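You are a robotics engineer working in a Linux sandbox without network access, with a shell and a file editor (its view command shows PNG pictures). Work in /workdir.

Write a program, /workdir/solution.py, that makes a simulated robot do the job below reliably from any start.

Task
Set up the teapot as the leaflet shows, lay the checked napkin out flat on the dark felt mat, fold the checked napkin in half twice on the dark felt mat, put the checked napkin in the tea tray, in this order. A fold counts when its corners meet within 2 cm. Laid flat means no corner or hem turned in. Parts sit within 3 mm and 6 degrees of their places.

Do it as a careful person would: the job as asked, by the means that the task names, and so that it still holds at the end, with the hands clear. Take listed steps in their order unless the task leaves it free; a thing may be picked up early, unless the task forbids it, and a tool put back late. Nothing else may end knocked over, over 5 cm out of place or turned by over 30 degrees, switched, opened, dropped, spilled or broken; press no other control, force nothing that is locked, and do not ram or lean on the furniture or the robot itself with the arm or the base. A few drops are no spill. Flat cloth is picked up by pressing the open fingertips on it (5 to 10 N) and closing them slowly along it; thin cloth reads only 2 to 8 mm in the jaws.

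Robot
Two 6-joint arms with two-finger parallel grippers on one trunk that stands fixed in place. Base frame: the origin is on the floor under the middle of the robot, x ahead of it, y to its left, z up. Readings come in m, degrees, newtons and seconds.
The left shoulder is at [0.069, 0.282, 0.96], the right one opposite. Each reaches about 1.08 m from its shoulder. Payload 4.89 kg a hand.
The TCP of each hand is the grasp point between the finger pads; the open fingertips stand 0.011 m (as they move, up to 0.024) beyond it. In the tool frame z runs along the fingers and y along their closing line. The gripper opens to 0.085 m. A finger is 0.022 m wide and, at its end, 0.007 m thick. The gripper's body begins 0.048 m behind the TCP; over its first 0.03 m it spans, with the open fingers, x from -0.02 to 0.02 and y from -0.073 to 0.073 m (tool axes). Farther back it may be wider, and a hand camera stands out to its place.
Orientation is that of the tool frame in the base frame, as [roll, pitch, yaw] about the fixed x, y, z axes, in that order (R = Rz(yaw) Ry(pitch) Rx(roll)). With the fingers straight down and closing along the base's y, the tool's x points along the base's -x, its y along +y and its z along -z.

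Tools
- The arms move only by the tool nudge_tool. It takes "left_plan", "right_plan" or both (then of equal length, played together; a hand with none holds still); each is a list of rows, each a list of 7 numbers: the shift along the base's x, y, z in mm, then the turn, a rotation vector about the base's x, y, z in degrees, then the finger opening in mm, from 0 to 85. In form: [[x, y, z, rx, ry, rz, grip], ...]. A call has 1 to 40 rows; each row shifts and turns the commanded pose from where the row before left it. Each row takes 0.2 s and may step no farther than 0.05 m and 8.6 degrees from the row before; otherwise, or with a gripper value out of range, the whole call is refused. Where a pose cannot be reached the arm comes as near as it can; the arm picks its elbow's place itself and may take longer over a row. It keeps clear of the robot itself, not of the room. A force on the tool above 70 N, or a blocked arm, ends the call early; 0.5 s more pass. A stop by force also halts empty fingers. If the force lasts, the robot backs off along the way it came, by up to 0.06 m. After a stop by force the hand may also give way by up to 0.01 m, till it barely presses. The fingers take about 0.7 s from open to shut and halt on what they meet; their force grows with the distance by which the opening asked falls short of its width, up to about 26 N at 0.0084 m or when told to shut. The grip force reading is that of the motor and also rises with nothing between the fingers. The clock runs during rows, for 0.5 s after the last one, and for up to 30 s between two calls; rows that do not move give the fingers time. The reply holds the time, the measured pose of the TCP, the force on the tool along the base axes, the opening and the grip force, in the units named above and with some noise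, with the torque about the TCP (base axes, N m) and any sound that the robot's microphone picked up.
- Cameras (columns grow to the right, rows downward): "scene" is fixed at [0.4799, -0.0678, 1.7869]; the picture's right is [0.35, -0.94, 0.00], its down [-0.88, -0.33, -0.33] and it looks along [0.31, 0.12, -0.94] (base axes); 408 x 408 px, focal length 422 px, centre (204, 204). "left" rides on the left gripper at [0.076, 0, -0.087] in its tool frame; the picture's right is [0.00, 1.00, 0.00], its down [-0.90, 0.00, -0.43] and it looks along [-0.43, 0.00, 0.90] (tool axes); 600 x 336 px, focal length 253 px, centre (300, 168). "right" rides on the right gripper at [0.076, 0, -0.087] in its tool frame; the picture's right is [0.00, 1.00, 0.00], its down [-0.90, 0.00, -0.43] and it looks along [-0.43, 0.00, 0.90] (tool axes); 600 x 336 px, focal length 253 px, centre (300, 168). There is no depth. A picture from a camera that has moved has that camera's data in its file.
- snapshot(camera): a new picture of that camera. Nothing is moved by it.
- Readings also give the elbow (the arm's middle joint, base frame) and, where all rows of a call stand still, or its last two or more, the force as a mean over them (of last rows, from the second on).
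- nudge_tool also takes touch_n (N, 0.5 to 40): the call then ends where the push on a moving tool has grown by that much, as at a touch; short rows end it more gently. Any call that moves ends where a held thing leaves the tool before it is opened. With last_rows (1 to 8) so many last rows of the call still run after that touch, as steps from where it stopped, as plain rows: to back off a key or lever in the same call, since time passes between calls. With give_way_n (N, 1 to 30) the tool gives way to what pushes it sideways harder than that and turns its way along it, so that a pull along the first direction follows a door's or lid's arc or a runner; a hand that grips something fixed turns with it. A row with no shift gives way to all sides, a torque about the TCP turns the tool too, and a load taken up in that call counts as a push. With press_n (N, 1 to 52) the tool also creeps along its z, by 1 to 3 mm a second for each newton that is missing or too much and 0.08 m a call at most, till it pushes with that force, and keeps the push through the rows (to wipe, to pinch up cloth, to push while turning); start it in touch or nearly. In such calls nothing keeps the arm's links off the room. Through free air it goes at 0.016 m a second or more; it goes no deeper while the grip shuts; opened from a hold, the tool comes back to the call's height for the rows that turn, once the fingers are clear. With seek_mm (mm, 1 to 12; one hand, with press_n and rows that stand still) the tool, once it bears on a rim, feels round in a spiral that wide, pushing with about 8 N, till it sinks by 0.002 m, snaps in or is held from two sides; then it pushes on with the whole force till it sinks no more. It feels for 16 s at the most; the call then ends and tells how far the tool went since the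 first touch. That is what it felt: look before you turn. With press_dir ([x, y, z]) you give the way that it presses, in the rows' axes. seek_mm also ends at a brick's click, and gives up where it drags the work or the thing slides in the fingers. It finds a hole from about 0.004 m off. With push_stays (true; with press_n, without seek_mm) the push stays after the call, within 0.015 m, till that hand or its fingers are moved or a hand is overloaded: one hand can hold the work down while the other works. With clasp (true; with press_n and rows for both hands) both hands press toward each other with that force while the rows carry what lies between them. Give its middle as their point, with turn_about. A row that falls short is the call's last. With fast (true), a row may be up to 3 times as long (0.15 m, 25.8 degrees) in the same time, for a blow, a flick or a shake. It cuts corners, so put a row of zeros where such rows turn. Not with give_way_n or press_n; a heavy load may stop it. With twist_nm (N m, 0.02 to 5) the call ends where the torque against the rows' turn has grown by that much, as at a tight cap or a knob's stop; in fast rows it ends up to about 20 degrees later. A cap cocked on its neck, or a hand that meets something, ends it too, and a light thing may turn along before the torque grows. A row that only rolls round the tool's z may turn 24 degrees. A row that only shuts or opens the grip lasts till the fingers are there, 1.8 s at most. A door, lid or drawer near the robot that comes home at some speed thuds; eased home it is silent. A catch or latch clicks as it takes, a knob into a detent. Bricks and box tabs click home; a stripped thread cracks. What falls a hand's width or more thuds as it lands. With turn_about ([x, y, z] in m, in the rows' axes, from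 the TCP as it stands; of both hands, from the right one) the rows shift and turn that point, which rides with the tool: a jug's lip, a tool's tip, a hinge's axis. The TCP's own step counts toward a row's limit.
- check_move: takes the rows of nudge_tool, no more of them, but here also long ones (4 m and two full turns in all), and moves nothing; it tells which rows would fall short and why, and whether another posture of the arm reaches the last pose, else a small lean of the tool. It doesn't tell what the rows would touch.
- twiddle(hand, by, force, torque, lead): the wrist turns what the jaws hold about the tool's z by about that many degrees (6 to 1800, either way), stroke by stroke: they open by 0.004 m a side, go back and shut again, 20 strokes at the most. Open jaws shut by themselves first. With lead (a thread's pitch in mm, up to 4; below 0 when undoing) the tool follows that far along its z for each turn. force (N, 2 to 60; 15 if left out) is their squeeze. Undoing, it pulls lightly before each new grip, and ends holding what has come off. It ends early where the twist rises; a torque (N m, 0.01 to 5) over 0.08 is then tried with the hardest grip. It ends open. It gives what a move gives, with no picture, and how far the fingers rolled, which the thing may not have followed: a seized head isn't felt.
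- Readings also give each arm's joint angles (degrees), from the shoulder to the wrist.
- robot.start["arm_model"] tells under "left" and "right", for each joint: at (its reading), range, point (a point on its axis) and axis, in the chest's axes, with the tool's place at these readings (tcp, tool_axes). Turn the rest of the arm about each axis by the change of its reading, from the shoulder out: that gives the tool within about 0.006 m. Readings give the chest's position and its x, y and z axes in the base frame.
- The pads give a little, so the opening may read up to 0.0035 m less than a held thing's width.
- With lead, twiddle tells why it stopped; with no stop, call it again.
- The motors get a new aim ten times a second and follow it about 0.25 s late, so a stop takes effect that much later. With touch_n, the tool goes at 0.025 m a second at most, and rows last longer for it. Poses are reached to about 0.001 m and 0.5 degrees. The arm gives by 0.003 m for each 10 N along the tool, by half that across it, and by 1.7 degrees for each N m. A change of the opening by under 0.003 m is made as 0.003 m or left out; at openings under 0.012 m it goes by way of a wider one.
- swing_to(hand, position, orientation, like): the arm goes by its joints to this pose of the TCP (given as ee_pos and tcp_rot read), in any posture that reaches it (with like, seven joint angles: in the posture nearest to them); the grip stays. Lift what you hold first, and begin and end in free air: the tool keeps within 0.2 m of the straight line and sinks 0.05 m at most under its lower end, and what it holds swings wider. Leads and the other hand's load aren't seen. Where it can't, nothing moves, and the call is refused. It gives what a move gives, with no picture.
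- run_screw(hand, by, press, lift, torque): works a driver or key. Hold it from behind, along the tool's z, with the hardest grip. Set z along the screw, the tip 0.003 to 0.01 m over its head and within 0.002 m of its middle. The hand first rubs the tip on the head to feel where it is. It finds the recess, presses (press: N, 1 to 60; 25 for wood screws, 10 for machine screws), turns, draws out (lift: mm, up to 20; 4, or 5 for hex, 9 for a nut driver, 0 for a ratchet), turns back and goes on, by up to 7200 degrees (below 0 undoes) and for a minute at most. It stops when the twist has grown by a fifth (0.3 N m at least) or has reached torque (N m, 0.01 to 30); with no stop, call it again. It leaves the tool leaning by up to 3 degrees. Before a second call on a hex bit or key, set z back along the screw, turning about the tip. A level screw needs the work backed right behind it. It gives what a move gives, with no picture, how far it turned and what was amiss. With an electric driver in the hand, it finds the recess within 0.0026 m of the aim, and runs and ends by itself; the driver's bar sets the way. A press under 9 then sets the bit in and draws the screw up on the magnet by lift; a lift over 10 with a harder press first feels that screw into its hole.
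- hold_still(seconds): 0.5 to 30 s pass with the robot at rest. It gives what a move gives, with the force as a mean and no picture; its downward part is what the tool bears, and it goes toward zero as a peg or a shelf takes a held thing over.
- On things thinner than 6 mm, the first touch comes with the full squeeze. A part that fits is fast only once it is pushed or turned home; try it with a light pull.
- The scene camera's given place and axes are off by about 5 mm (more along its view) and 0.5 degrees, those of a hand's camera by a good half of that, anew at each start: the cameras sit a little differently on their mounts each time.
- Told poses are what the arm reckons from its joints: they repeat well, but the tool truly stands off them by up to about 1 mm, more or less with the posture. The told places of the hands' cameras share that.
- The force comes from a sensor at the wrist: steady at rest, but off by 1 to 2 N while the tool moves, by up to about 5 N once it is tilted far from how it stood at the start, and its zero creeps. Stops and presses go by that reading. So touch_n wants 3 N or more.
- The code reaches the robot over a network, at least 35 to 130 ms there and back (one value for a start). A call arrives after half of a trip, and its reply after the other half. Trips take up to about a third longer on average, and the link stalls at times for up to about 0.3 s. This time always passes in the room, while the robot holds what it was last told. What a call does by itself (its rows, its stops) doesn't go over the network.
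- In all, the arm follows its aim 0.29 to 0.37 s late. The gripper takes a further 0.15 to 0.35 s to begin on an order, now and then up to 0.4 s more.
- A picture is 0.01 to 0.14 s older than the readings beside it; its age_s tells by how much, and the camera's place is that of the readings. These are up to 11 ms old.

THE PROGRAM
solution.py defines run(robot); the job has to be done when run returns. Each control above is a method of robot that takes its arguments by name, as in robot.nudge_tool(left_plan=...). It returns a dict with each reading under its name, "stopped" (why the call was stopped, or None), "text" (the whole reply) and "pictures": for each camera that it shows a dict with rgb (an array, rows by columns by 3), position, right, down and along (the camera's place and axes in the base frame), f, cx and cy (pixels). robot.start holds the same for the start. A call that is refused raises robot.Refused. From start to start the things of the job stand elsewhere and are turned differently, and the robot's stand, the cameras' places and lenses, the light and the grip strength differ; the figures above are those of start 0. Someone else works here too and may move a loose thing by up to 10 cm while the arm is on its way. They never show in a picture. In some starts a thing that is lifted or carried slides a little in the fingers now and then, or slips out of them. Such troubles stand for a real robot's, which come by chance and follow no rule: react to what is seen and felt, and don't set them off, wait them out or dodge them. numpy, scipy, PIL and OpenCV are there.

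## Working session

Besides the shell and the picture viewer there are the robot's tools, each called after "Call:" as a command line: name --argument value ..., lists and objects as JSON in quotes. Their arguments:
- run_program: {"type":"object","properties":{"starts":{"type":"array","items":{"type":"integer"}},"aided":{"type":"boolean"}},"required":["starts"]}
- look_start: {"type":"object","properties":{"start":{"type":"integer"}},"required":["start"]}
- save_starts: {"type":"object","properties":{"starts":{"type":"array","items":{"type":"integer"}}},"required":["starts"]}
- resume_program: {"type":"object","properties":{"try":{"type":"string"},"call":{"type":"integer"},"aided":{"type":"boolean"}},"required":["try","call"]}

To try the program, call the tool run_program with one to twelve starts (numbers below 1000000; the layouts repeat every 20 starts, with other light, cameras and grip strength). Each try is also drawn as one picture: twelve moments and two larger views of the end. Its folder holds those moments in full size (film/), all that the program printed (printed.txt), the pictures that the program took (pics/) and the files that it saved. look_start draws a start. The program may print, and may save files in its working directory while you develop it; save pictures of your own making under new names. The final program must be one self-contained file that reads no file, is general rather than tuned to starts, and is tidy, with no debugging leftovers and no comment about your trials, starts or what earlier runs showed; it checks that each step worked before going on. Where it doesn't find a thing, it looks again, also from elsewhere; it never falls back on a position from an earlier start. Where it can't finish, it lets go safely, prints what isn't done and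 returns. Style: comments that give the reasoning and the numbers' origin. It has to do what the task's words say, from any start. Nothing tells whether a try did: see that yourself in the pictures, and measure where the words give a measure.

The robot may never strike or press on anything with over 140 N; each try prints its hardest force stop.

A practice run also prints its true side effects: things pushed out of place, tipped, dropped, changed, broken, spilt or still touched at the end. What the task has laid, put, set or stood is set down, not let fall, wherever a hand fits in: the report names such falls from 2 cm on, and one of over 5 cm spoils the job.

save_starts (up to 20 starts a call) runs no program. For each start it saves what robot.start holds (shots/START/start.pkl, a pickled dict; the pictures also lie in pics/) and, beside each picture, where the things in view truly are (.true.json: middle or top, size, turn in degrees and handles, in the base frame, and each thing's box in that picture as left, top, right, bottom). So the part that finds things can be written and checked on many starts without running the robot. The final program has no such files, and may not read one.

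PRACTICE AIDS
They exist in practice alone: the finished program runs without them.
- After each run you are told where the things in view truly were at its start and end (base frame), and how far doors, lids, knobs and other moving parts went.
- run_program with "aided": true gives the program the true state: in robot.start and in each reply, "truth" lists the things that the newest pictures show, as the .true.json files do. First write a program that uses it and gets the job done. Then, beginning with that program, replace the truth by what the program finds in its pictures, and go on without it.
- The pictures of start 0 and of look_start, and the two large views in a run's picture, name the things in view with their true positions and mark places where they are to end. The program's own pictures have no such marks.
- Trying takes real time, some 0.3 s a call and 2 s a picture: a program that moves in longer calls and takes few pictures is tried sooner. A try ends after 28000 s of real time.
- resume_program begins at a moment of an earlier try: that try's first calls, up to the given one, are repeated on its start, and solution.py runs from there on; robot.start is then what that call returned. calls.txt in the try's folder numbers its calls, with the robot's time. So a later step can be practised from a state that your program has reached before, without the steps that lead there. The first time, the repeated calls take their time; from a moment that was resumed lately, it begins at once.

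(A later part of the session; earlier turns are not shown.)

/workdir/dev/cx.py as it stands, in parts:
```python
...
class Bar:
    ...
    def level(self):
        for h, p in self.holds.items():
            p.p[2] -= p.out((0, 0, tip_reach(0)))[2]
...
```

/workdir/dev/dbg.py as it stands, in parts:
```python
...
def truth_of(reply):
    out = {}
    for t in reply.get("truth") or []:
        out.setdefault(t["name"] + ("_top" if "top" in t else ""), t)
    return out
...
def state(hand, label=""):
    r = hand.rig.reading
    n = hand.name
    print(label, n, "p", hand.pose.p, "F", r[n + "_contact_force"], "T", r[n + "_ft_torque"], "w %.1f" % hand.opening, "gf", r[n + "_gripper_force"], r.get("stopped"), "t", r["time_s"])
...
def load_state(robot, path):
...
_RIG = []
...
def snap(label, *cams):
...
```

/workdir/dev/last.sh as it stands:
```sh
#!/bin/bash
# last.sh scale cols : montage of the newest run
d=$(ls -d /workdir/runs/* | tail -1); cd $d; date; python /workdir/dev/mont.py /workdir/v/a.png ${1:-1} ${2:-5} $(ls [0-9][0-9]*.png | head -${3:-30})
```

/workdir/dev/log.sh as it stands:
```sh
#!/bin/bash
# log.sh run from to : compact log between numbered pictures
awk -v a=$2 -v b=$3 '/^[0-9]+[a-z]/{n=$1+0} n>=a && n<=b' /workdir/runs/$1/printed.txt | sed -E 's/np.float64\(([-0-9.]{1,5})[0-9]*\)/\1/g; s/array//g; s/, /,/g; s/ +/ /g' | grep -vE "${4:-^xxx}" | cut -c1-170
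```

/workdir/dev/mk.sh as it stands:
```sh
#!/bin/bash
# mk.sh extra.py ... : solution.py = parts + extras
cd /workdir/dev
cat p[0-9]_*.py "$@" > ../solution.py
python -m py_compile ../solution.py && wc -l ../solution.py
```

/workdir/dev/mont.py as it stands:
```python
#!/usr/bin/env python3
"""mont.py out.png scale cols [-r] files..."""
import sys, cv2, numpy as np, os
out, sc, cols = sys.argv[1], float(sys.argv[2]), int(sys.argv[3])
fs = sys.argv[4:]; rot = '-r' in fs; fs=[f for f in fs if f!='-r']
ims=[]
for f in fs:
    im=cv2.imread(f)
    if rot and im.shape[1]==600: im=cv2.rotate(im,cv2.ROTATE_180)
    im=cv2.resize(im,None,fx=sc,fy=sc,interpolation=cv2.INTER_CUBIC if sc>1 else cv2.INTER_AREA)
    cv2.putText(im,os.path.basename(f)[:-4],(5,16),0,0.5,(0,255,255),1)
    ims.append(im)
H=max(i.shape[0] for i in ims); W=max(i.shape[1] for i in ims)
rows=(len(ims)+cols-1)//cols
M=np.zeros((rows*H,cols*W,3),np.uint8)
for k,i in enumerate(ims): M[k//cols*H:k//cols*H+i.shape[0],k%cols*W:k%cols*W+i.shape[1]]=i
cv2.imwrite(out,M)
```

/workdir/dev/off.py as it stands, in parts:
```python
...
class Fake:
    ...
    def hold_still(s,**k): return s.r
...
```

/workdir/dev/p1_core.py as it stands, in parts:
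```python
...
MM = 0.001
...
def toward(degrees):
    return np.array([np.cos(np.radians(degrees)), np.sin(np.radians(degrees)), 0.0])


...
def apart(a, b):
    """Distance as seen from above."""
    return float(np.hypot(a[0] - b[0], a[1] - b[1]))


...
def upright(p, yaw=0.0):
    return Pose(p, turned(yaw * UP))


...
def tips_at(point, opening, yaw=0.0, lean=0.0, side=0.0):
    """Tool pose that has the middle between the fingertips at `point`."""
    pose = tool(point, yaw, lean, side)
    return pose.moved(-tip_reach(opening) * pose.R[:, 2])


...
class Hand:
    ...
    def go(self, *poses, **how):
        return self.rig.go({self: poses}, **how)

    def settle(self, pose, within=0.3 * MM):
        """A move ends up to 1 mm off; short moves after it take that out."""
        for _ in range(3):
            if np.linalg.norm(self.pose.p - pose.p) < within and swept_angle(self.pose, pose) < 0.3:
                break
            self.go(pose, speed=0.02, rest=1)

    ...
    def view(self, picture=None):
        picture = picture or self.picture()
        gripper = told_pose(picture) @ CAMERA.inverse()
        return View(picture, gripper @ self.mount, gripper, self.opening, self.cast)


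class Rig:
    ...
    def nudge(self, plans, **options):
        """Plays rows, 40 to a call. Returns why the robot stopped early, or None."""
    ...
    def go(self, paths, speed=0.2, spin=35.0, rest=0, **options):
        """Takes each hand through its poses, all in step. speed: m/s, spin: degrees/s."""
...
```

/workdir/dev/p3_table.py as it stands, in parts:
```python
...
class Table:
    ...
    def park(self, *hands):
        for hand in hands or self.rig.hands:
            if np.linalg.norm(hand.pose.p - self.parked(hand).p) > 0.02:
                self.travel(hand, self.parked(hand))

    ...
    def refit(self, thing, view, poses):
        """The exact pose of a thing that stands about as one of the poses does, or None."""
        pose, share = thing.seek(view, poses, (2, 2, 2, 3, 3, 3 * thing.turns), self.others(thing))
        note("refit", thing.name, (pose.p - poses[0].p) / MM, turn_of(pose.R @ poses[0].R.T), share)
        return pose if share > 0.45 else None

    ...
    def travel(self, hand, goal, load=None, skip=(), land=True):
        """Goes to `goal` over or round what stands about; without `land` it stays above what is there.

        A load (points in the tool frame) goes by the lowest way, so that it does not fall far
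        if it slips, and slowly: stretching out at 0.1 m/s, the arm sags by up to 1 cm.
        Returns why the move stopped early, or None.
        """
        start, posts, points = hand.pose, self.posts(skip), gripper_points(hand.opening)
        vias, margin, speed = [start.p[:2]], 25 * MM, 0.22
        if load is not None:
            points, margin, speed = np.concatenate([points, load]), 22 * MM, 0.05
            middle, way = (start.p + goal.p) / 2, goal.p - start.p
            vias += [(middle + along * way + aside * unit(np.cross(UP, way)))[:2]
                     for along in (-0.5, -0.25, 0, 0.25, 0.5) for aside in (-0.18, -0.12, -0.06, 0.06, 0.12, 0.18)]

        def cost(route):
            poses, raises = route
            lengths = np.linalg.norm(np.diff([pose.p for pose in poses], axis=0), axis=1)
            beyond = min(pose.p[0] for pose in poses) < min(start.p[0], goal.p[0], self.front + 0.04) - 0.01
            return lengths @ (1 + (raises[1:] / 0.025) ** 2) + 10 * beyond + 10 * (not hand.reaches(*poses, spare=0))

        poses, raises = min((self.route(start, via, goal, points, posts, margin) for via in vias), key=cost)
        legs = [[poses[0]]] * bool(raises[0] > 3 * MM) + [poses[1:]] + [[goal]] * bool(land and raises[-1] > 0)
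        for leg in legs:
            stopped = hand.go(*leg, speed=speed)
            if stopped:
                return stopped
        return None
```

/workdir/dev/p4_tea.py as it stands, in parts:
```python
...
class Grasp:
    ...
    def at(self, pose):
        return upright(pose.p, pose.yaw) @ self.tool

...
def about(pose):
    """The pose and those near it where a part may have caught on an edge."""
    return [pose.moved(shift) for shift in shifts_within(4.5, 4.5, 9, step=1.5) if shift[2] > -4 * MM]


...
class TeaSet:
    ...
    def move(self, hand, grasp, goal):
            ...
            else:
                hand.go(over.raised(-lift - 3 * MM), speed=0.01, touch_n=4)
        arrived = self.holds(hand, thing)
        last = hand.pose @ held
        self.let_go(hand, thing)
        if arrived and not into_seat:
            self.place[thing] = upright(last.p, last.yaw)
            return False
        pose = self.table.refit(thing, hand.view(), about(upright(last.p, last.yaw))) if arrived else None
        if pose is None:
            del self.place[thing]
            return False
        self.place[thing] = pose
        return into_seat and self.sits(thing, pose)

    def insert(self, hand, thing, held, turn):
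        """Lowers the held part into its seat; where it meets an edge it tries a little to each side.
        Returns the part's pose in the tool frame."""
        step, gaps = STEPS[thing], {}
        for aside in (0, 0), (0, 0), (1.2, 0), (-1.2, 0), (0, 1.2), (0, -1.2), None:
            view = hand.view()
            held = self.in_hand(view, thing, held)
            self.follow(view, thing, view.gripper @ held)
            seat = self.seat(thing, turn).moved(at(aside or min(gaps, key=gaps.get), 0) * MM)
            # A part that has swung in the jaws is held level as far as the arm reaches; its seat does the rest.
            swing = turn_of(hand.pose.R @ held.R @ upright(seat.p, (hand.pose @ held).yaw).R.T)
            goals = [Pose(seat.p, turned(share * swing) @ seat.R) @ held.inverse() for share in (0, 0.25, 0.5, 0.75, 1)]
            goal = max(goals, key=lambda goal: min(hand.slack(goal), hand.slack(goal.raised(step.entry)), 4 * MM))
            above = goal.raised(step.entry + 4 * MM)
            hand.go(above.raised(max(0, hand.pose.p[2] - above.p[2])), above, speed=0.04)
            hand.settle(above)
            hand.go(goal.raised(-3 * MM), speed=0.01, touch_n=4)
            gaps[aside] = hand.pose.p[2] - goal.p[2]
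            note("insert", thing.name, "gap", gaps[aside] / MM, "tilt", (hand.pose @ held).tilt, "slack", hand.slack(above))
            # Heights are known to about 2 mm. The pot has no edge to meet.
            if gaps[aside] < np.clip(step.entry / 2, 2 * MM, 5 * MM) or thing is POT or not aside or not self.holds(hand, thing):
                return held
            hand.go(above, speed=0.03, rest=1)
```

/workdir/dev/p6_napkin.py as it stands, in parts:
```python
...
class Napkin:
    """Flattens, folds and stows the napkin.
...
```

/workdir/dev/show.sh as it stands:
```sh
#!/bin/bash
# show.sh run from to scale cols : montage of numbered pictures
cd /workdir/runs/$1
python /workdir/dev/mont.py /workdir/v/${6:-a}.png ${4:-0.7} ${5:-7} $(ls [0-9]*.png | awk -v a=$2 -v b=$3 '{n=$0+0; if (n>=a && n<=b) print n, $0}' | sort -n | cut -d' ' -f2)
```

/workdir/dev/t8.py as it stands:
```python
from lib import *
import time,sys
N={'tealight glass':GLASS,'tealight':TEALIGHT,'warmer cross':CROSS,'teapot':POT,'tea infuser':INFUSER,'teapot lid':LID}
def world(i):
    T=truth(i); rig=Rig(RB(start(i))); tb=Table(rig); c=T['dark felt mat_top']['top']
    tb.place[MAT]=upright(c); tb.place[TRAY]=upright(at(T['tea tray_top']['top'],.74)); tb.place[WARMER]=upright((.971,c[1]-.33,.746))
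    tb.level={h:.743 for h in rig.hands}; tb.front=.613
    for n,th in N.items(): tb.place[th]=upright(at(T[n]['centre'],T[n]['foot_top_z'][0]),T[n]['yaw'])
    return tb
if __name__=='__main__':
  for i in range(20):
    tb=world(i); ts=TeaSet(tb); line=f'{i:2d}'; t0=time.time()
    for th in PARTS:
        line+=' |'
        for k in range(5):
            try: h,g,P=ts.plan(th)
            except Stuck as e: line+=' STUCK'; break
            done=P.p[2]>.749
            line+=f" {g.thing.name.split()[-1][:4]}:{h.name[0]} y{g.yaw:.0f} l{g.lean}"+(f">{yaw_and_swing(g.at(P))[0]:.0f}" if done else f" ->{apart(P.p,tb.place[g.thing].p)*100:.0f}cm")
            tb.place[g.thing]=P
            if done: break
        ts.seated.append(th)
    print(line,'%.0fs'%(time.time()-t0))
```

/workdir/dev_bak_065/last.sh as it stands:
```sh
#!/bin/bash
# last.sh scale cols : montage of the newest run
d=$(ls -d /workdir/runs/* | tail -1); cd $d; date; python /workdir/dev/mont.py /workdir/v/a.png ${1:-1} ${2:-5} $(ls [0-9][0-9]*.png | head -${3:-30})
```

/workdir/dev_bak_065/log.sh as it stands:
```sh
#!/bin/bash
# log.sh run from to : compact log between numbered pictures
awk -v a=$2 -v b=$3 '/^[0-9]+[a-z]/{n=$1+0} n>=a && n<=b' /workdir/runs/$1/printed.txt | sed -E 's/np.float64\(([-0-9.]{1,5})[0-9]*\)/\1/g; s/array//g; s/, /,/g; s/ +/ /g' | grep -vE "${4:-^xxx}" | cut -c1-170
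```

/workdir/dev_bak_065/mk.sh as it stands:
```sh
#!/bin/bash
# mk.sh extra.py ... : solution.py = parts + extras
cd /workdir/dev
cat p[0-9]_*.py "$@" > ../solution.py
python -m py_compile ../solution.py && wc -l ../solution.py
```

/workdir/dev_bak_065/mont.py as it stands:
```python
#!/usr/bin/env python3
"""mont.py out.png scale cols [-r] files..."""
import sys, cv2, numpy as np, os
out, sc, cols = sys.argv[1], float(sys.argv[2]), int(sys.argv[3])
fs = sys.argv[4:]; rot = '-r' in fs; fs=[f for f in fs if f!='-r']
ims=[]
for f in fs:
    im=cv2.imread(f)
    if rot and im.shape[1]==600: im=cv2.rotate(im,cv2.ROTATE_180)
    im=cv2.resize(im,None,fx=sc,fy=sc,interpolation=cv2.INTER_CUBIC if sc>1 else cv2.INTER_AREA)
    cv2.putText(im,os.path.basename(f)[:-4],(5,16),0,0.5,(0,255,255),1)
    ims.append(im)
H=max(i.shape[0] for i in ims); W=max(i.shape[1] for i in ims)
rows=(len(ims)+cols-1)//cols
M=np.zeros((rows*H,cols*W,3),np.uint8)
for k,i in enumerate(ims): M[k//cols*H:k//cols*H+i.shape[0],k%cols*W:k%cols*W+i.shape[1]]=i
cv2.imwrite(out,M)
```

```bash
cd /workdir/dev; python - <<'E'
s=open('p4_tea.py').read()
s=s.replace('''        pose = self.table.refit(thing, hand.view(), about(upright(last.p, last.yaw))) if arrived else None
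''','''        poses = about(upright(last.p, last.yaw) if arrived else goal)
        pose = self.table.refit(thing, hand.view(), poses) if apart(last.p, goal.p) < 0.03 else None
''')
s=s.replace("np.clip(step.entry / 2, 2 * MM, 5 * MM)","np.clip(step.entry / 2, 2 * MM, 4.3 * MM)")
open('p4_tea.py','w').write(s)
s=open('p3_table.py').read()
s=s.replace("np.concatenate([points, load]), 22 * MM, 0.05","np.concatenate([points, load]), 22 * MM, 0.08")
s=s.replace('''        if it slips, and slowly: stretching out at 0.1 m/s, the arm sags by up to 1 cm.''','''        if it slips, and slowly over things: stretching out at 0.1 m/s, the arm sags by up to 1 cm.''')
s=s.replace('''            stopped = hand.go(*leg, speed=speed)''','''            stopped = hand.go(*leg, speed=0.05 if load is not None and raises.any() else speed)''')
open('p3_table.py','w').write(s)
E
python t8.py 2>&1 | head -22; cd ../runs; for k in 0 3; do ls 065_start$k/*.png | wc -l; done; /workdir/dev/show.sh 065_start0 1 32 0.55 8
```

```text
 0 | glas:r y27 l5>10 | teal:r y34 l5>10 | cros:r y25 l0>0 | teap:l y-33 l5 ->24cm teap:r y10 l5>80 | infu:r y26 l10>10 | lid:r y33 l10>10 3s
 1 | glas:r y34 l0>4 | teal:r y27 l5>4 | cros:r y42 l0>0 | teap:l y-24 l5 ->10cm teap:r y15 l0>128 | infu:r y17 l10>4 | lid:r y21 l10>4 2s
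 2 | glas:r y18 l0>4 | teal:r y36 l5>4 | cros:r y35 l0>-0 | teap:l y-25 l20 ->24cm teap:r y37 l0>-73 | infu:r y19 l10>4 | lid:r y30 l10>4 2s
 3 | glas:r y28 l0>4 | teal:r y78 l5>4 | cros:r y15 l0>-0 | teap:r y25 l15>-67 | infu:r y16 l10>4 | lid:r y22 l10>4 1s
 4 | glas:r y20 l0>-3 | teal:r y12 l0>-3 | cros:r y-12 l0>-0 | teap:r y-9 l5 ->8cm teap:r y-24 l0>115 | infu:r y16 l10>-3 | lid:r y11 l10>-3 2s
 5 | glas:r y23 l0>4 | teal:r y12 l5>4 | cros:r y-1 l0>-0 | teap:r y27 l15>43 | infu:r y22 l10>4 | lid:r y17 l10>4 2s
 6 | glas:r y47 l0>4 | teap:l y-56 l5 ->6cm teal:r y53 l30 ->16cm teal:r y66 l5>4 | cros:r y-2 l0>-0 | teap:r y27 l0>72 | infu:r y27 l10>4 | lid:r y21 l10>4 4s
 7 | glas:r y29 l0>4 | teal:r y18 l20>4 | cros:r y24 l0>-0 | teap:l y-21 l10 ->16cm teap:r y33 l0>98 | infu:r y20 l10>4 | lid:r y25 l10>4 3s
 8 | glas:r y32 l0>4 | teal:r y24 l5>4 | cros:r y0 l0>-0 | teap:l y-36 l5 ->14cm teap:r y15 l0>127 | infu:r y21 l10>4 | lid:r y20 l10>4 4s
 9 | glas:r y15 l0>-3 | teal:r y43 l0>-3 | cros:r y9 l0>0 | teap:r y23 l10>66 | infu:r y12 l10>-3 | lid:r y12 l10>-3 2s
10 | glas:r y25 l0>4 | teal:r y49 l5>4 | cros:r y36 l0>-0 | teap:r y26 l15>24 | infu:r y17 l10>4 | lid:r y18 l10>4 1s
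11 | glas:r y24 l0>4 | teal:r y21 l5>4 | cros:r y73 l0>-0 | teap:r y27 l10>27 | infu:r y17 l10>4 | lid:r y23 l25>4 1s
12 | glas:r y21 l0>4 | teal:r y19 l5>4 | cros:r y59 l0>0 | teap:r y31 l10>-62 | infu:r y19 l20>4 | lid:r y30 l10>4 1s
13 | glas:r y25 l0>4 | teal:r y81 l5>4 | cros:r y37 l0>0 | teap:l y-40 l10 ->11cm teap:r y12 l0>122 | infu:r y17 l10>4 | lid:r y19 l10>4 3s
14 | glas:r y17 l0>1 | teal:r y13 l10>1 | cros:r y-16 l0>0 | teap:r y22 l15>-64 | infu:r y14 l10>1 | lid:r y31 l10>1 2s
15 | glas:r y53 l10>7 | teal:r y66 l5>7 | cros:r y9 l0>0 | teap:l y-39 l5 ->11cm teap:r y43 l0>-91 | infu:r y34 l10>7 | lid:r y26 l10>7 2s
16 | glas:r y19 l0>4 | teal:r y73 l5>4 | cros:r y53 l0>-0 | teap:l y-21 l15 ->18cm teap:r y30 l0>108 | infu:r y22 l10>4 | lid:r y24 l10>4 4s
17 | glas:r y30 l0>4 | teal:r y73 l5>4 | cros:r y5 l0>0 | teap:l y-36 l5 ->15cm teap:r y30 l0>-100 | infu:r y22 l10>4 | lid:r y22 l10>4 4s
18 | glas:r y23 l0>4 | teal:r y31 l5>4 | cros:r y-3 l0>0 | teap:r y29 l15>32 | infu:r y18 l10>4 | lid:r y23 l10>4 2s
19 | glas:r y65 l0>4 | teal:r y25 l5>4 | cros:r y75 l0>0 | teap:l y-25 l20 ->16cm teap:r y30 l0>-67 | infu:r y19 l10>4 | lid:r y23 l10>4 3s
107
104
```

View /workdir/v/a.png

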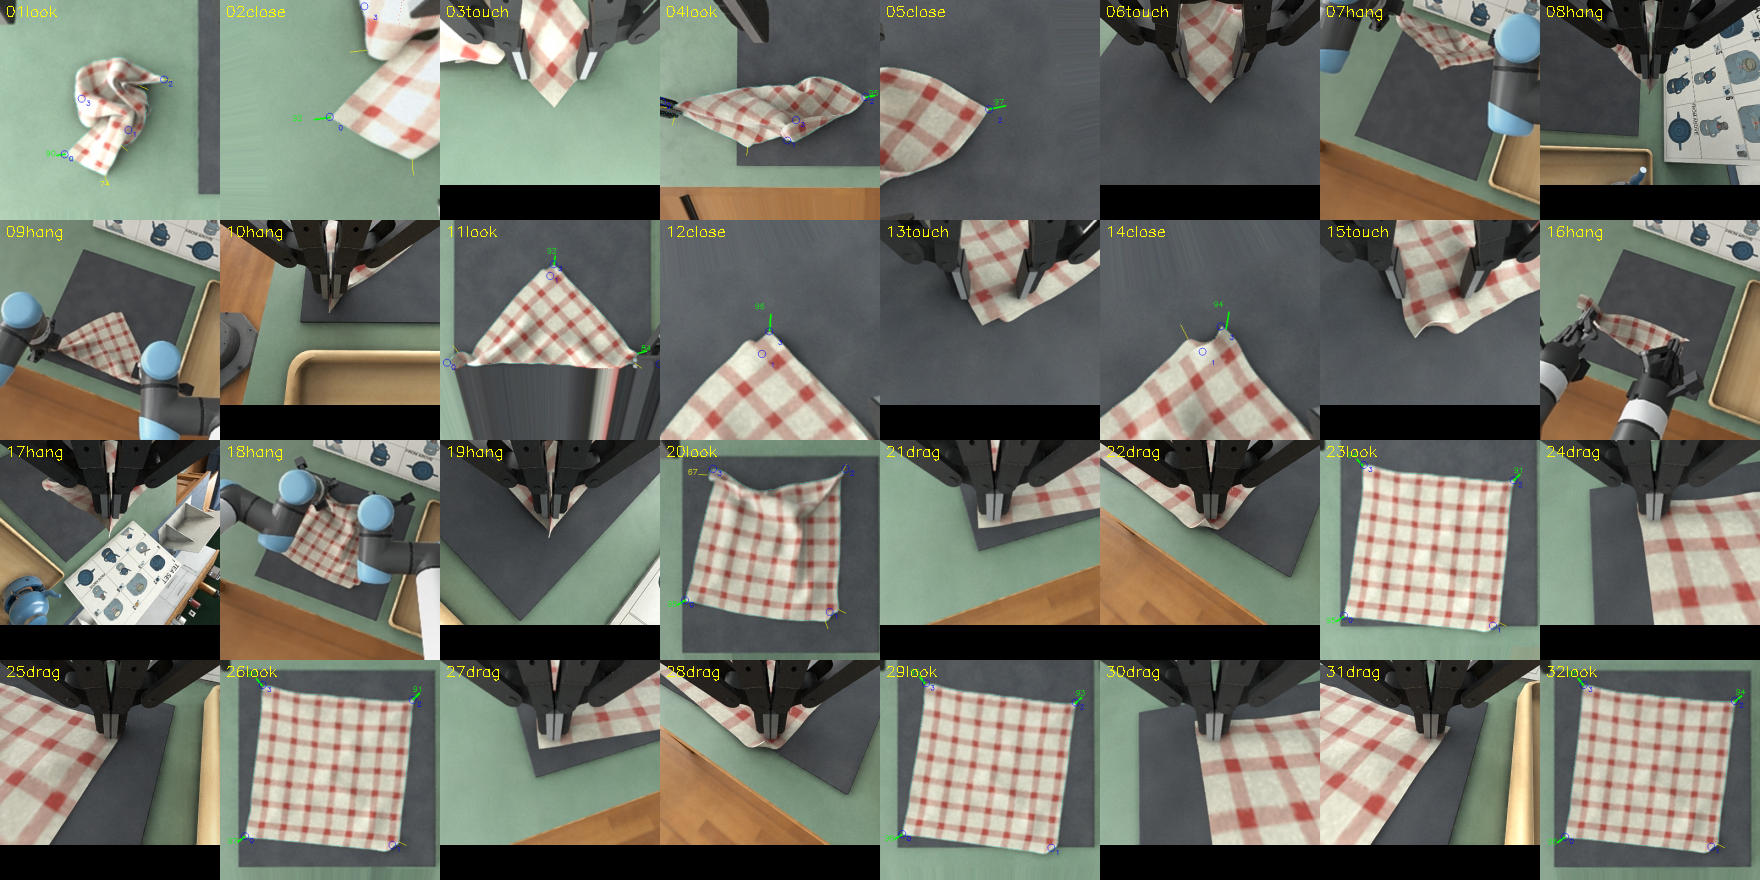

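```bash
cd /workdir/runs; for k in 0 2 3 4 5 10 11 13 14 15; do echo "== $k"; awk '/TEA DONE/{f=1} f' 065_start$k/printed.txt | grep -E "^[0-9]+(hang|look)" | head -8 | sed -E 's/, /,/g; s/ t [0-9.]+//; s/ near.*//; s/ top [0-9.]+//' | sed -n 2,8p| cut -c1-175; done
```

```text
== 0
04look open 0.34 K [[758,366,763],[693,156,746],[773,14,744],[725,135,765]]
07hang open 0.19 K [[936,240,1001],[892,83,812],[922,-112,992],[910,76,809]] tips [[928,219,980],[928,-82,983]] w [2.0,2.0]
09hang open 0.46 K [[691,244,768],[835,73,744],[676,-112,767],[854,68,744]] tips [[678,219,753],[678,-81,754]] w [2.0,2.0]
11look open 0.46 K [[679,246,768],[834,73,744],[677,-112,767],[854,67,744]]
16hang open 0.19 K [[728,237,843],[705,-7,827],[699,-47,1075],[718,193,1067]] tips [[699,159,1050],[698,-22,1052]] w [2.0,2.0]
18hang open 0.81 K [[743,241,747],[722,-17,757],[963,-46,774],[979,190,755]] tips [[948,160,752],[948,-21,755]] w [2.0,2.0]
20look open 0.82 K [[743,241,747],[722,-17,757],[974,-45,756],[981,191,744]]
== 2
04look open 0.45 K [[742,371,769],[723,196,740],[696,9,744],[739,166,741]]
07hang open 0.2 K [[917,145,1003],[898,-7,821],[921,-213,991],[913,-11,813]] tips [[928,120,981],[928,-180,984]] w [2.4,2.0]
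09hang open 0.46 K [[678,144,777],[840,-6,744],[675,-214,766],[861,-22,748]] tips [[678,119,753],[678,-180,756]] w [2.4,2.0]
11look open 0.47 K [[668,146,768],[840,-6,744],[675,-214,766],[862,-23,748]]
16hang open 0.16 K [[721,131,844],[700,-127,809],[697,-154,1076],[718,87,1078]] tips [[698,66,1051],[697,-127,1054]] w [2.0,2.0]
18hang open 0.82 K [[744,138,747],[706,-131,748],[963,-153,772],[980,88,760]] tips [[948,66,753],[949,-126,755]] w [2.0,2.0]
20look open 0.83 K [[744,138,747],[706,-131,748],[973,-150,759],[984,87,749]]
== 3
04look open 0.35 K [[744,371,776],[695,184,744],[760,3,744],[741,119,763]]
07hang open 0.22 K [[917,143,1009],[894,-20,804],[921,-213,990],[910,-43,873]] tips [[927,119,984],[928,-181,983]] w [2.0,2.0]
09hang open 0.43 K [[680,142,783],[836,-22,744],[676,-213,764],[788,-26,744]] tips [[679,118,755],[678,-181,754]] w [2.0,2.0]
11look open 0.45 K [[653,144,762],[836,-22,744],[677,-213,764],[788,-26,744]]
16hang open 0.19 K [[698,136,859],[695,-100,824],[697,-147,1075],[718,92,1031]] tips [[697,62,1053],[698,-123,1052]] w [2.0,2.0]
18hang open 0.63 K [[838,100,755],[725,-86,757],[965,-147,773],[938,84,744]] tips [[948,62,755],[948,-124,753]] w [2.0,2.0]
20look open 0.65 K [[838,100,756],[725,-86,757],[972,-147,761],[937,84,744]]
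== 4
04look open 0.41 K [[741,374,762],[736,226,740],[760,7,752],[744,200,742]]
07hang open 0.21 K [[919,50,998],[896,-111,811],[921,-312,990],[922,-115,809]] tips [[927,19,984],[927,-281,982]] w [2.0,2.0]
09hang open 0.44 K [[676,50,771],[858,-121,744],[676,-313,765],[856,-125,753]] tips [[678,19,755],[678,-281,754]] w [2.0,2.0]
11look open 0.45 K [[647,44,751],[857,-121,744],[676,-313,765],[855,-126,753]]
14hang open 0.14 K [[740,-11,832],[692,-220,810],[698,-256,1074],[692,-30,1074]] tips [[698,-31,1053],[697,-231,1053]] w [1.6,2.0]
16hang open 0.74 K [[770,-25,744],[707,-233,753],[965,-255,775],[959,-17,763]] tips [[947,-30,754],[948,-232,755]] w [1.6,2.0]
18look open 0.76 K [[771,-25,744],[707,-233,753],[972,-255,760],[960,-12,762]]
== 5
04look open 0.4 K [[828,26,748],[788,214,743],[734,366,740],[706,148,744]]
07hang open 0.27 K [[927,-213,981],[942,8,828],[923,150,972],[877,-55,844]] tips [[928,120,982],[927,-181,982]] w [1.9,1.6]
09hang open 0.4 K [[677,-211,754],[851,-9,746],[668,149,747],[788,-58,744]] tips [[677,119,755],[678,-180,756]] w [1.9,1.6]
11look open 0.43 K [[677,-211,754],[852,-10,746],[674,150,744],[788,-58,744]]
16hang open 0.17 K [[706,-148,1071],[715,98,1075],[663,117,848],[642,-116,856]] tips [[696,66,1053],[696,-127,1053]] w [1.9,1.6]
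18hang open 0.78 K [[967,-148,763],[977,97,760],[743,137,744],[738,-121,762]] tips [[948,66,754],[947,-127,755]] w [1.9,1.6]
20look open 0.81 K [[963,-156,744],[977,94,752],[742,137,744],[738,-122,761]]
== 10
04look open 0.43 K [[742,362,772],[695,193,741],[763,-11,744],[720,115,744]]
07hang open 0.21 K [[919,137,1001],[901,-19,802],[921,-212,990],[924,-28,799]] tips [[927,122,982],[927,-178,984]] w [2.5,2.0]
09hang open 0.42 K [[677,137,775],[833,-25,743],[674,-212,766],[857,-30,752]] tips [[676,122,753],[677,-178,756]] w [2.5,2.0]
11look open 0.43 K [[654,137,757],[833,-25,744],[675,-212,766],[857,-30,752]]
16hang open 0.17 K [[700,134,847],[710,-111,823],[699,-147,1077],[715,91,1077]] tips [[697,63,1051],[697,-120,1054]] w [2.0,2.0]
18hang open 0.81 K [[745,144,748],[718,-114,756],[962,-148,773],[977,93,760]] tips [[946,65,753],[947,-121,756]] w [2.0,2.0]
20look open 0.82 K [[745,143,750],[718,-114,756],[973,-147,755],[984,84,751]]
== 11
04look open 0.43 K [[742,371,769],[728,186,743],[759,4,744],[718,156,756]]
07hang open 0.22 K [[918,144,1001],[900,-17,813],[920,-212,997],[915,0,865]] tips [[927,118,982],[928,-182,981]] w [2.0,2.0]
09hang open 0.44 K [[678,144,776],[845,-18,744],[677,-212,771],[797,-4,745]] tips [[678,118,754],[678,-182,754]] w [2.0,2.0]
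11look open 0.45 K [[659,143,769],[851,-21,744],[677,-212,771],[798,-4,744]]
16hang open 0.16 K [[765,102,861],[707,-113,816],[692,-148,1078],[707,49,1040]] tips [[697,63,1054],[698,-125,1052]] w [3.2,2.0]
18hang open 0.65 K [[795,70,744],[717,-108,758],[960,-149,778],[950,47,744]] tips [[948,63,755],[948,-126,753]] w [3.2,2.0]
20look open 0.7 K [[795,70,744],[717,-108,758],[975,-147,764],[963,58,744]]
== 13
04look open 0.43 K [[742,365,769],[650,160,749],[815,52,748],[725,141,744]]
07hang open 0.17 K [[917,127,1000],[914,-53,854],[921,-196,998],[923,4,810]] tips [[928,107,982],[928,-169,984]] w [2.3,2.0]
09hang open 0.45 K [[676,127,775],[777,-59,744],[678,-196,770],[861,-23,744]] tips [[678,108,755],[678,-169,757]] w [2.3,2.0]
11look open 0.48 K [[661,127,765],[777,-59,744],[678,-196,770],[860,-24,744]]
16hang open 0.15 K [[722,85,824],[686,-152,891],[691,-139,1076],[691,87,1071]] tips [[698,59,1052],[698,-122,1054]] w [2.0,2.0]
18hang open 0.63 K [[779,78,751],[786,-148,755],[958,-138,775],[959,87,773]] tips [[949,60,754],[949,-121,755]] w [2.0,2.0]
20look open 0.65 K [[781,78,752],[786,-148,755],[962,-143,770],[967,95,763]]
== 14
04look open 0.43 K [[740,377,762],[692,179,743],[804,7,749],[726,113,741]]
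07hang open 0.19 K [[916,105,996],[903,-99,832],[919,-263,976],[918,-70,798]] tips [[928,70,983],[927,-231,982]] w [2.4,2.0]
09hang open 0.47 K [[672,104,771],[785,-102,744],[678,-265,749],[859,-75,749]] tips [[678,69,755],[678,-230,754]] w [2.4,2.0]
11look open 0.49 K [[656,103,744],[785,-102,744],[678,-265,749],[859,-75,750]]
16hang open 0.18 K [[715,68,840],[702,-173,868],[711,-201,1075],[714,41,1084]] tips [[698,20,1052],[697,-179,1053]] w [2.0,2.0]
18hang open 0.7 K [[741,60,745],[771,-182,770],[973,-201,762],[980,42,767]] tips [[948,19,755],[947,-180,756]] w [2.0,2.0]
20look open 0.73 K [[740,59,746],[771,-182,770],[977,-204,748],[970,52,747]]
== 15
04look open 0.43 K [[744,371,755],[736,181,744],[740,9,744],[740,151,744]]
07hang open 0.22 K [[925,199,991],[895,42,817],[920,-162,990],[938,41,819]] tips [[928,168,982],[927,-132,979]] w [2.5,2.0]
09hang open 0.46 K [[678,198,763],[829,33,744],[675,-164,765],[849,30,765]] tips [[677,168,754],[677,-133,753]] w [2.5,2.0]
11look open 0.46 K [[667,191,759],[829,33,744],[675,-164,765],[849,30,765]]
14hang open 0.15 K [[747,137,876],[688,-27,823],[694,-86,1073],[683,115,1043]] tips [[695,108,1052],[694,-70,1050]] w [2.0,2.0]
16hang open 0.6 K [[825,112,744],[723,-19,754],[960,-89,772],[933,122,757]] tips [[946,109,757],[945,-73,755]] w [2.0,2.0]
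18look open 0.58 K [[825,112,744],[730,-17,754],[972,-15,750],[899,144,780]]
```

```bash
cd /workdir/runs/065_start0; /workdir/dev/log.sh 065_start0 20 33 "touch|drag" | cut -c1-200; grep -n snapshot calls.txt | awk '$2>400 && $2<520' | tr '\n' ';'; python /workdir/dev/mont.py /workdir/v/a.png 1.3 4 22drag.png 28drag.png 12close.png 14close.png
```

```text
20look t 442.6 open 0.82 top 0.774 K [[743,241,747],[722,-17,757],[974,-45,756],[981,191,744]] near 254.0 all 368.0
flat? 0.798 0.232 0.032 True [0.96,0.0,0.67,0.0] 0
smooth -1 -3.747 0.046 [0.794 0.0938 0.7423] [([-0.0749, 0.002 ,-0. ]),([-0.0723,-0.0072, 0. ])] [0.960,0.0,0.673,0.0]
23look t 463.4 open 0.98 top 0.762 K [[667,241,744],[650,-24,762],[910,-65,748],[940,205,744]] near 272.0 all 391.0
flat? 0.968 0.264 0.007 False [0.97,0.0,0.94,0.91] 0
smooth 1 -5.655 0.014 [0.8274 0.0797 0.7423] [([ 0.0388,-0.0014, 0. ]),([ 0.0393,-0.0053,-0. ])] [0.965,0.0,0.942,0.913]
26look t 486.4 open 0.98 top 0.761 K [[703,235,744],[688,-27,761],[949,-68,747],[977,203,744]] near 272.0 all 390.0
flat? 0.966 0.265 0.009 True [0.97,0.0,0.94,0.92] 0
smooth -1 -5.199 0.013 [0.7956 0.0885 0.7423] [([-0.0312, 0.0049, 0. ]),([-0.042 , 0.0003, 0. ])] [0.970,0.0,0.935,0.920]
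29look t 507.0 open 0.99 top 0.761 K [[672,239,744],[648,-26,761],[909,-74,747],[945,196,744]] near 272.0 all 393.0
flat? 0.975 0.265 0.006 False [0.96,0.0,0.96,0.93] 0
smooth 1 -6.0 0.013 [0.8277 0.0717 0.7423] [([ 0.0349,-0.0021,-0. ]),([ 0.0409,-0.006 , 0. ])] [0.960,0.0,0.955,0.933]
32look t 529.3 open 0.99 top 0.761 K [[703,228,744],[686,-33,761],[947,-79,747],[978,194,744]] near 275.0 all 392.0
flat? 0.975 0.264 0.007 True [0.97,0.0,0.96,0.94] 0
smooth -1 -5.897 0.014 [0.794 0.0809 0.7423] [([-0.0314, 0.0058,-0. ]),([-0.0435, 0.0002, 0. ])] [0.968,0.0,0.956,0.942]
232:232 405.5 s snapshot;236:236 410.1 s snapshot;242:242 422.9 s snapshot;243:243 423.0 s snapshot;245:245 428.0 s snapshot;246:246 428.1 s snapshot;252:252 442.7 s snapshot;256:256 454.8 s snapshot;257:257 454.9 s snapshot;262:262 463.5 s snapshot;266:266 476.5 s snapshot;267:267 476.6 s snapshot;272:272 486.5 s snapshot;276:276 498.6 s snapshot;277:277 498.7 s snapshot;282:282 507.1 s snapshot;
```

View /workdir/v/a.png

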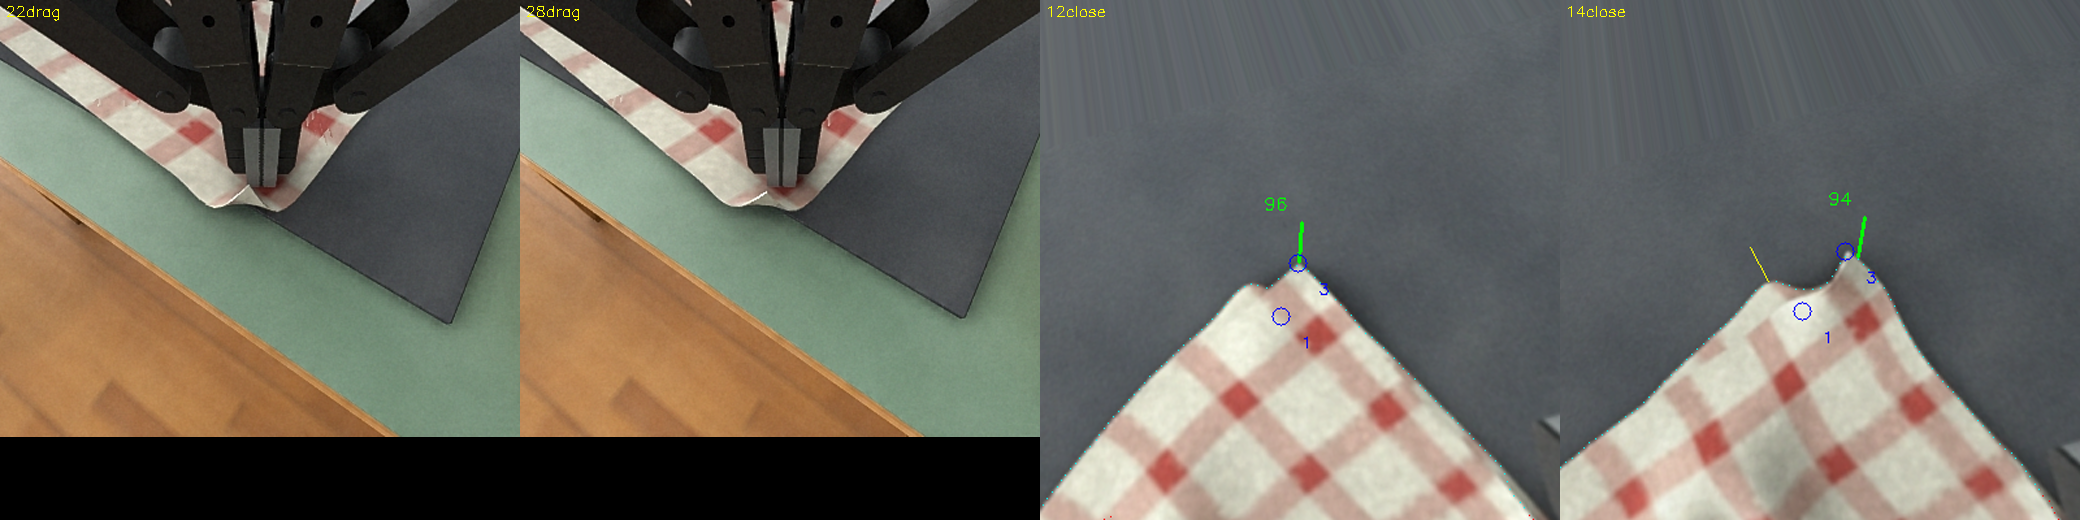

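```bash
cd /workdir/dev; cat > cy.py <<'E'
def begin(robot, run):
    table = load_state(robot, "/workdir/runs/%s/state.pkl" % run); rig = table.rig
    for h in rig.hands: h.grip = min(85, round(h.opening)) if h.opening > 6 else 0
    _RIG[:] = [None, rig]
    return table, rig, rig.left, rig.right, Napkin(table)
def K(rig):
    return np.array(truth_of(rig.robot.snapshot(camera="scene"))["checked napkin"]["own_corners"])
E
cat > c44.py <<'E'
def run(robot):
    table, rig, L, R, n = begin(robot, "065_start0")
    table.park(L)
    tip = np.array([0.688, -0.027, 0.743]) + 0.016 * toward(-140); out = toward(-140)
    def pose(d, h): return tips_at(at(tip + d * MM * out, table.level[R] + h * MM), 0, 40)
    R.grip = 0
    table.travel(R, pose(-40, 40)); snap("start", "right")
    # 1 sweep
    R.go(pose(-35, 3), speed=0.05, rest=1); R.settle(pose(-35, 3)); state(R, "down")
    R.go(pose(-10, 3), speed=0.03, rest=1); snap("sweep", "right"); state(R)
    R.go(pose(15, 3), speed=0.03, rest=1); snap("sweep", "right")
    R.go(pose(-30, 50)); snap("after", "right")
    # 2 sweep and press on the crease
    R.go(pose(-35, 3), speed=0.05, rest=1); R.go(pose(-14, 3), speed=0.03, rest=1)
    rig.nudge({R: [[0] * 7] * 10}, press_n=10, press_dir=[0, 0, -1]); snap("press", "right"); state(R)
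    R.go(pose(-14, 50), speed=0.05); snap("after", "right")
    # 3 harder and longer
    R.go(pose(-35, 3), speed=0.05, rest=1); R.go(pose(-16, 3), speed=0.03, rest=1)
    rig.nudge({R: [[0] * 7] * 25}, press_n=30, press_dir=[0, 0, -1]); snap("press", "right"); state(R)
    R.go(pose(-16, 50), speed=0.05); snap("after", "right")
    robot.hold_still(seconds=5); snap("later", "right")
E
./mk.sh dbg.py cy.py c44.py
```

```text
2023 ../solution.py
```

Call:
resume_program --try "065_start0" --call 272 --aided true

```text
start 0: the program ran to its end; ended at 532 s after 28 calls; force stops 0; side effects: none; picture: runs/067_start0/film.png
truly, at the start (base frame, m): tealight glass middle [0.765, -0.06, 0.749], turned -12.0 degrees; tealight middle [0.672, -0.007, 0.751], turned 19.0 degrees; warmer cross middle [0.703, 0.22, 0.75], turned 25.0 degrees; teapot middle [0.952, 0.131, 0.781], turned -160.0 degrees; tea infuser middle [0.86, -0.037, 0.773], turned 97.0 degrees; teapot lid middle [0.784, 0.054, 0.759], turned -47.0 degrees; checked napkin middle [0.793, 0.402, 0.757], its own corners [[0.72, 0.49, 0.741], [0.764, 0.375, 0.743], [0.844, 0.32, 0.784], [0.82, 0.459, 0.741]], 30% lying open; dark felt mat top [0.828, 0.07, 0.743], turned 180.0 degrees; tea tray top [0.843, -0.26, 0.746], turned 180.0 degrees; tea tray middle [0.843, -0.26, 0.752], turned -90.0 degrees
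truly, at the end (base frame, m): tealight glass middle [0.97, -0.261, 0.758], turned -30.0 degrees; tealight middle [0.97, -0.261, 0.764], turned -4.0 degrees; warmer cross middle [0.971, -0.261, 0.789], turned 0.0 degrees; teapot middle [0.971, -0.259, 0.834], turned -90.0 degrees; tea infuser middle [0.97, -0.261, 0.852], turned 83.0 degrees; teapot lid middle [0.971, -0.261, 0.891], turned -71.0 degrees; checked napkin middle [0.82, 0.079, 0.744], its own corners [[0.7, 0.233, 0.744], [0.678, -0.036, 0.762], [0.946, -0.07, 0.747], [0.973, 0.201, 0.744]], 99% lying open; dark felt mat top [0.828, 0.07, 0.743], turned 180.0 degrees; tea tray top [0.843, -0.26, 0.746], turned 180.0 degrees; tea tray middle [0.843, -0.26, 0.752], turned -90.0 degrees; tea warmer middle [0.971, -0.26, 0.768], turned -90.0 degrees
01start t 494.2 open 0.98 K [[703, 235, 744], [688, -27, 761], [949, -68, 747], [977, 203, 744]] tips [[420, 450, 999], [706, -12, 782]] w [85.3, 0.0]
down right p [ 0.7025 -0.0141  0.7697] F [-0.3, 0.2, -0.2] T [-0.03, -0.06, 0.03] w 0.0 gf 21.4 None t 500.6
02sweep t 502.5 open 0.99 K [[703, 235, 744], [672, -40, 744], [949, -68, 747], [977, 203, 744]] tips [[420, 450, 999], [683, -32, 745]] w [85.3, 0.0]
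 right p [ 0.6835 -0.0322  0.7695] F [-0.2, 0.3, 0.3] T [-0.05, -0.02, 0.02] w 0.0 gf 21.4 None t 502.5
03sweep t 504.6 open 0.99 K [[703, 235, 744], [672, -40, 744], [949, -68, 747], [977, 203, 744]] tips [[420, 450, 999], [664, -46, 745]] w [85.3, 0.0]
04after t 506.1 open 0.99 K [[703, 235, 744], [682, -33, 762], [949, -68, 747], [977, 203, 744]] tips [[420, 450, 999], [698, -18, 793]] w [85.3, 0.0]
05press t 512.6 open 0.99 K [[703, 235, 744], [673, -39, 748], [949, -68, 747], [977, 203, 744]] tips [[420, 450, 999], [687, -27, 745]] w [85.3, 0.0]
 right p [ 0.6873 -0.0274  0.7688] F [-3.2, -1.6, 10.8] T [-0.02, 0.05, 0.03] w 0.0 gf 21.0 None t 512.6
06after t 514.5 open 0.99 K [[700, 233, 744], [678, -36, 762], [946, -70, 747], [973, 201, 744]] tips [[420, 450, 999], [686, -29, 789]] w [85.3, 0.0]
07press t 524.1 open 1.0 K [[700, 233, 744], [672, -40, 753], [946, -70, 747], [973, 201, 744]] tips [[419, 449, 999], [688, -27, 745]] w [85.3, 0.0]
 right p [ 0.6879 -0.0274  0.7686] F [-9.4, -4.4, 31.5] T [-0.18, 0.19, 0.04] w 0.0 gf 20.6 None t 524.1
08after t 526.2 open 0.99 K [[700, 233, 744], [678, -36, 762], [946, -70, 747], [973, 201, 744]] tips [[420, 450, 999], [688, -27, 778]] w [85.3, 0.0]
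09later t 526.2 open 0.99 K [[700, 233, 744], [678, -36, 762], [946, -70, 747], [973, 201, 744]] tips [[420, 450, 999], [688, -27, 778]] w [85.3, 0.0]
```

```bash
cd /workdir/dev; ./last.sh 1 5
```

```text
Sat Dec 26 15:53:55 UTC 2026
```

View /workdir/v/a.png

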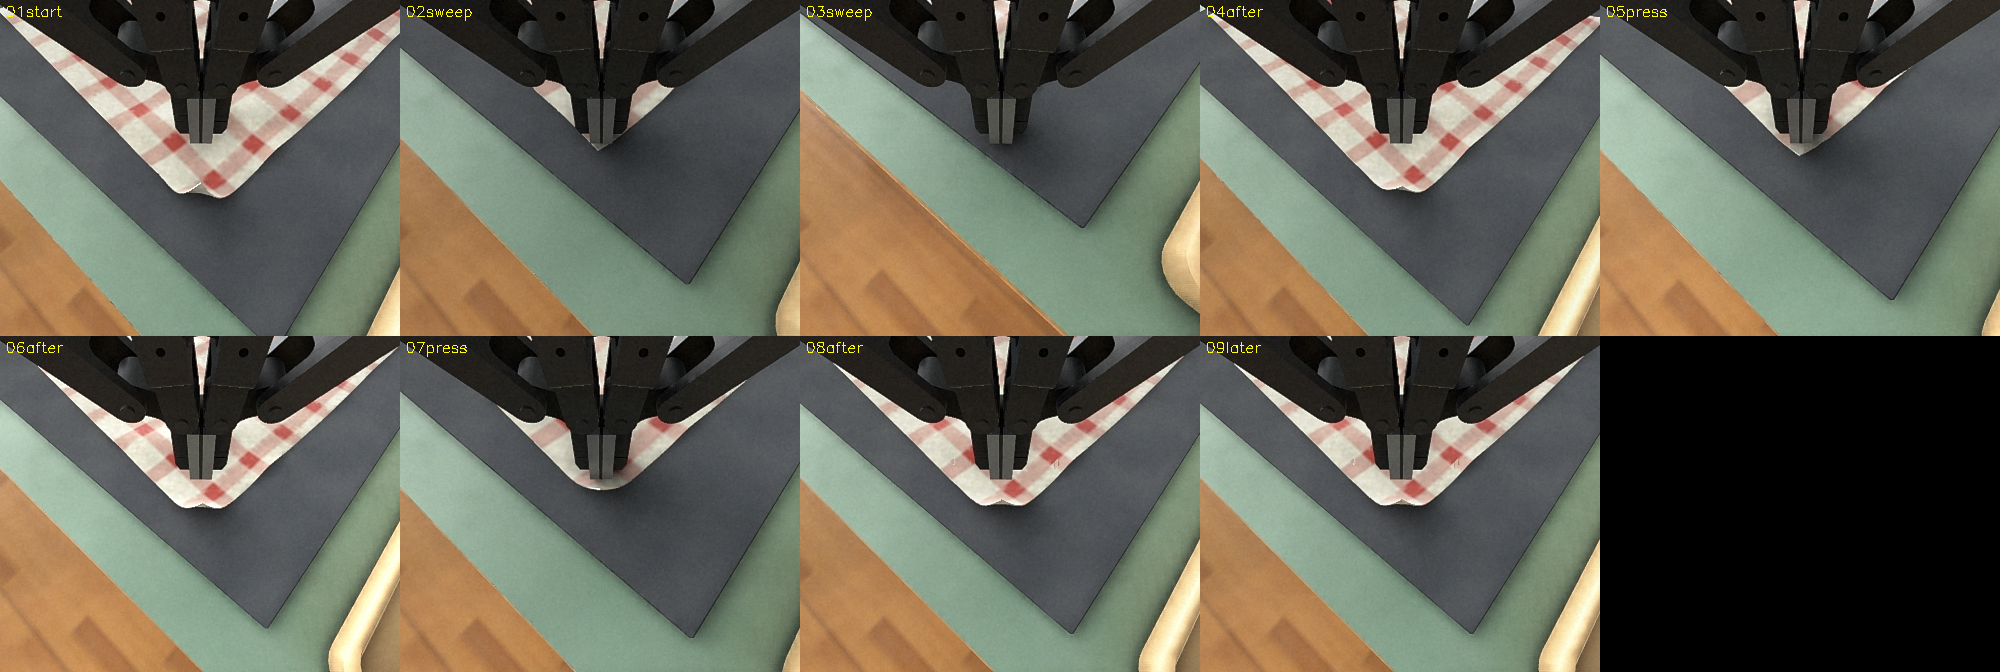

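```bash
cd /workdir/runs; for k in 3 5 10 11 14 15; do echo "== $k"; awk '/TEA DONE/{f=1} f' 065_start$k/printed.txt | sed -E 's/np.float64\(([-0-9.]{1,5})[0-9]*\)/\1/g; s/, /,/g' | grep -E -B3 "^lost|starting on" | grep -vE "^--|touch" | sed -E 's/ near.*//; s/ top [0-9.]+//' | cut -c1-190; done
```

```text
== 3
50close t 699.3 open 0.44 K [[666,149,767],[831,-33,744],[693,-201,777],[831,-31,746]]
shut [('left',2.0,0.1)]
lost None [0.0,2.0]
starting on the napkin again: the napkin slipped
74close t 928.0 open 0.55 K [[616,148,747],[869,70,754],[703,166,741],[743,326,784]]
shut [('right',1.1,2.9)]
lost stopped in row 5 (right hand): the held thing left the tool; the commanded pose is now the measured one [2.0,0.3]
starting on the napkin again: the napkin slipped
80close t 1015.4 open 0.43 K [[743,255,745],[770,52,754],[691,71,744],[700,296,755]]
shut [('right',2.0,11.7)]
lost None [0.8,2.0]
starting on the napkin again: the napkin slipped
shut [('left',3.6,35.8)]
85look t 1100.1 open 0.27 K [[723,239,761],[698,326,748],[736,258,751],[830,160,741]]
starting on the napkin again: a corner could not be pinched up
== 5
== 10
92nip t 928.4 open 0.26 K [[903,-2,744],[895,-18,754],[905,5,764],[908,2,748]] tips [[420,449,987],[794,-51,746]] w [15.5,0.0]
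93look t 934.5 open 0.26 K [[903,-2,744],[895,-18,754],[904,4,764],[908,2,748]]
folded? [0.1415 0.1493] 0.253 95.872 [ 0.8471 -0.0655  0.746 ]
starting on the napkin again: the folded napkin could not be taken up
== 11
shut [('left',1.5,0.0)]
REACH left [0.005,-0.00,0.005]
lost None [0.0,85.3]
starting on the napkin again: the napkin slipped
shut [('left',2.0,0.8)]
REACH left [0.009,-0.00,0.005]
lost stopped in row 3 (left hand): the held thing left the tool; the commanded pose is now the measured one [0.0,84.8]
starting on the napkin again: the napkin slipped
== 14
50close t 619.9 open 0.54 K [[661,92,760],[863,-70,744],[720,-250,764],[793,-138,745]]
shut [('left',1.2,2.4)]
lost None [0.0,2.4]
starting on the napkin again: the napkin slipped
92close t 973.8 open 0.56 K [[716,205,742],[721,19,762],[780,135,741],[734,331,741]]
shut [('right',1.2,0.1)]
lost stopped in row 3 (right hand): the held thing left the tool; the commanded pose is now the measured one [1.6,0.0]
starting on the napkin again: the napkin slipped
== 15
```

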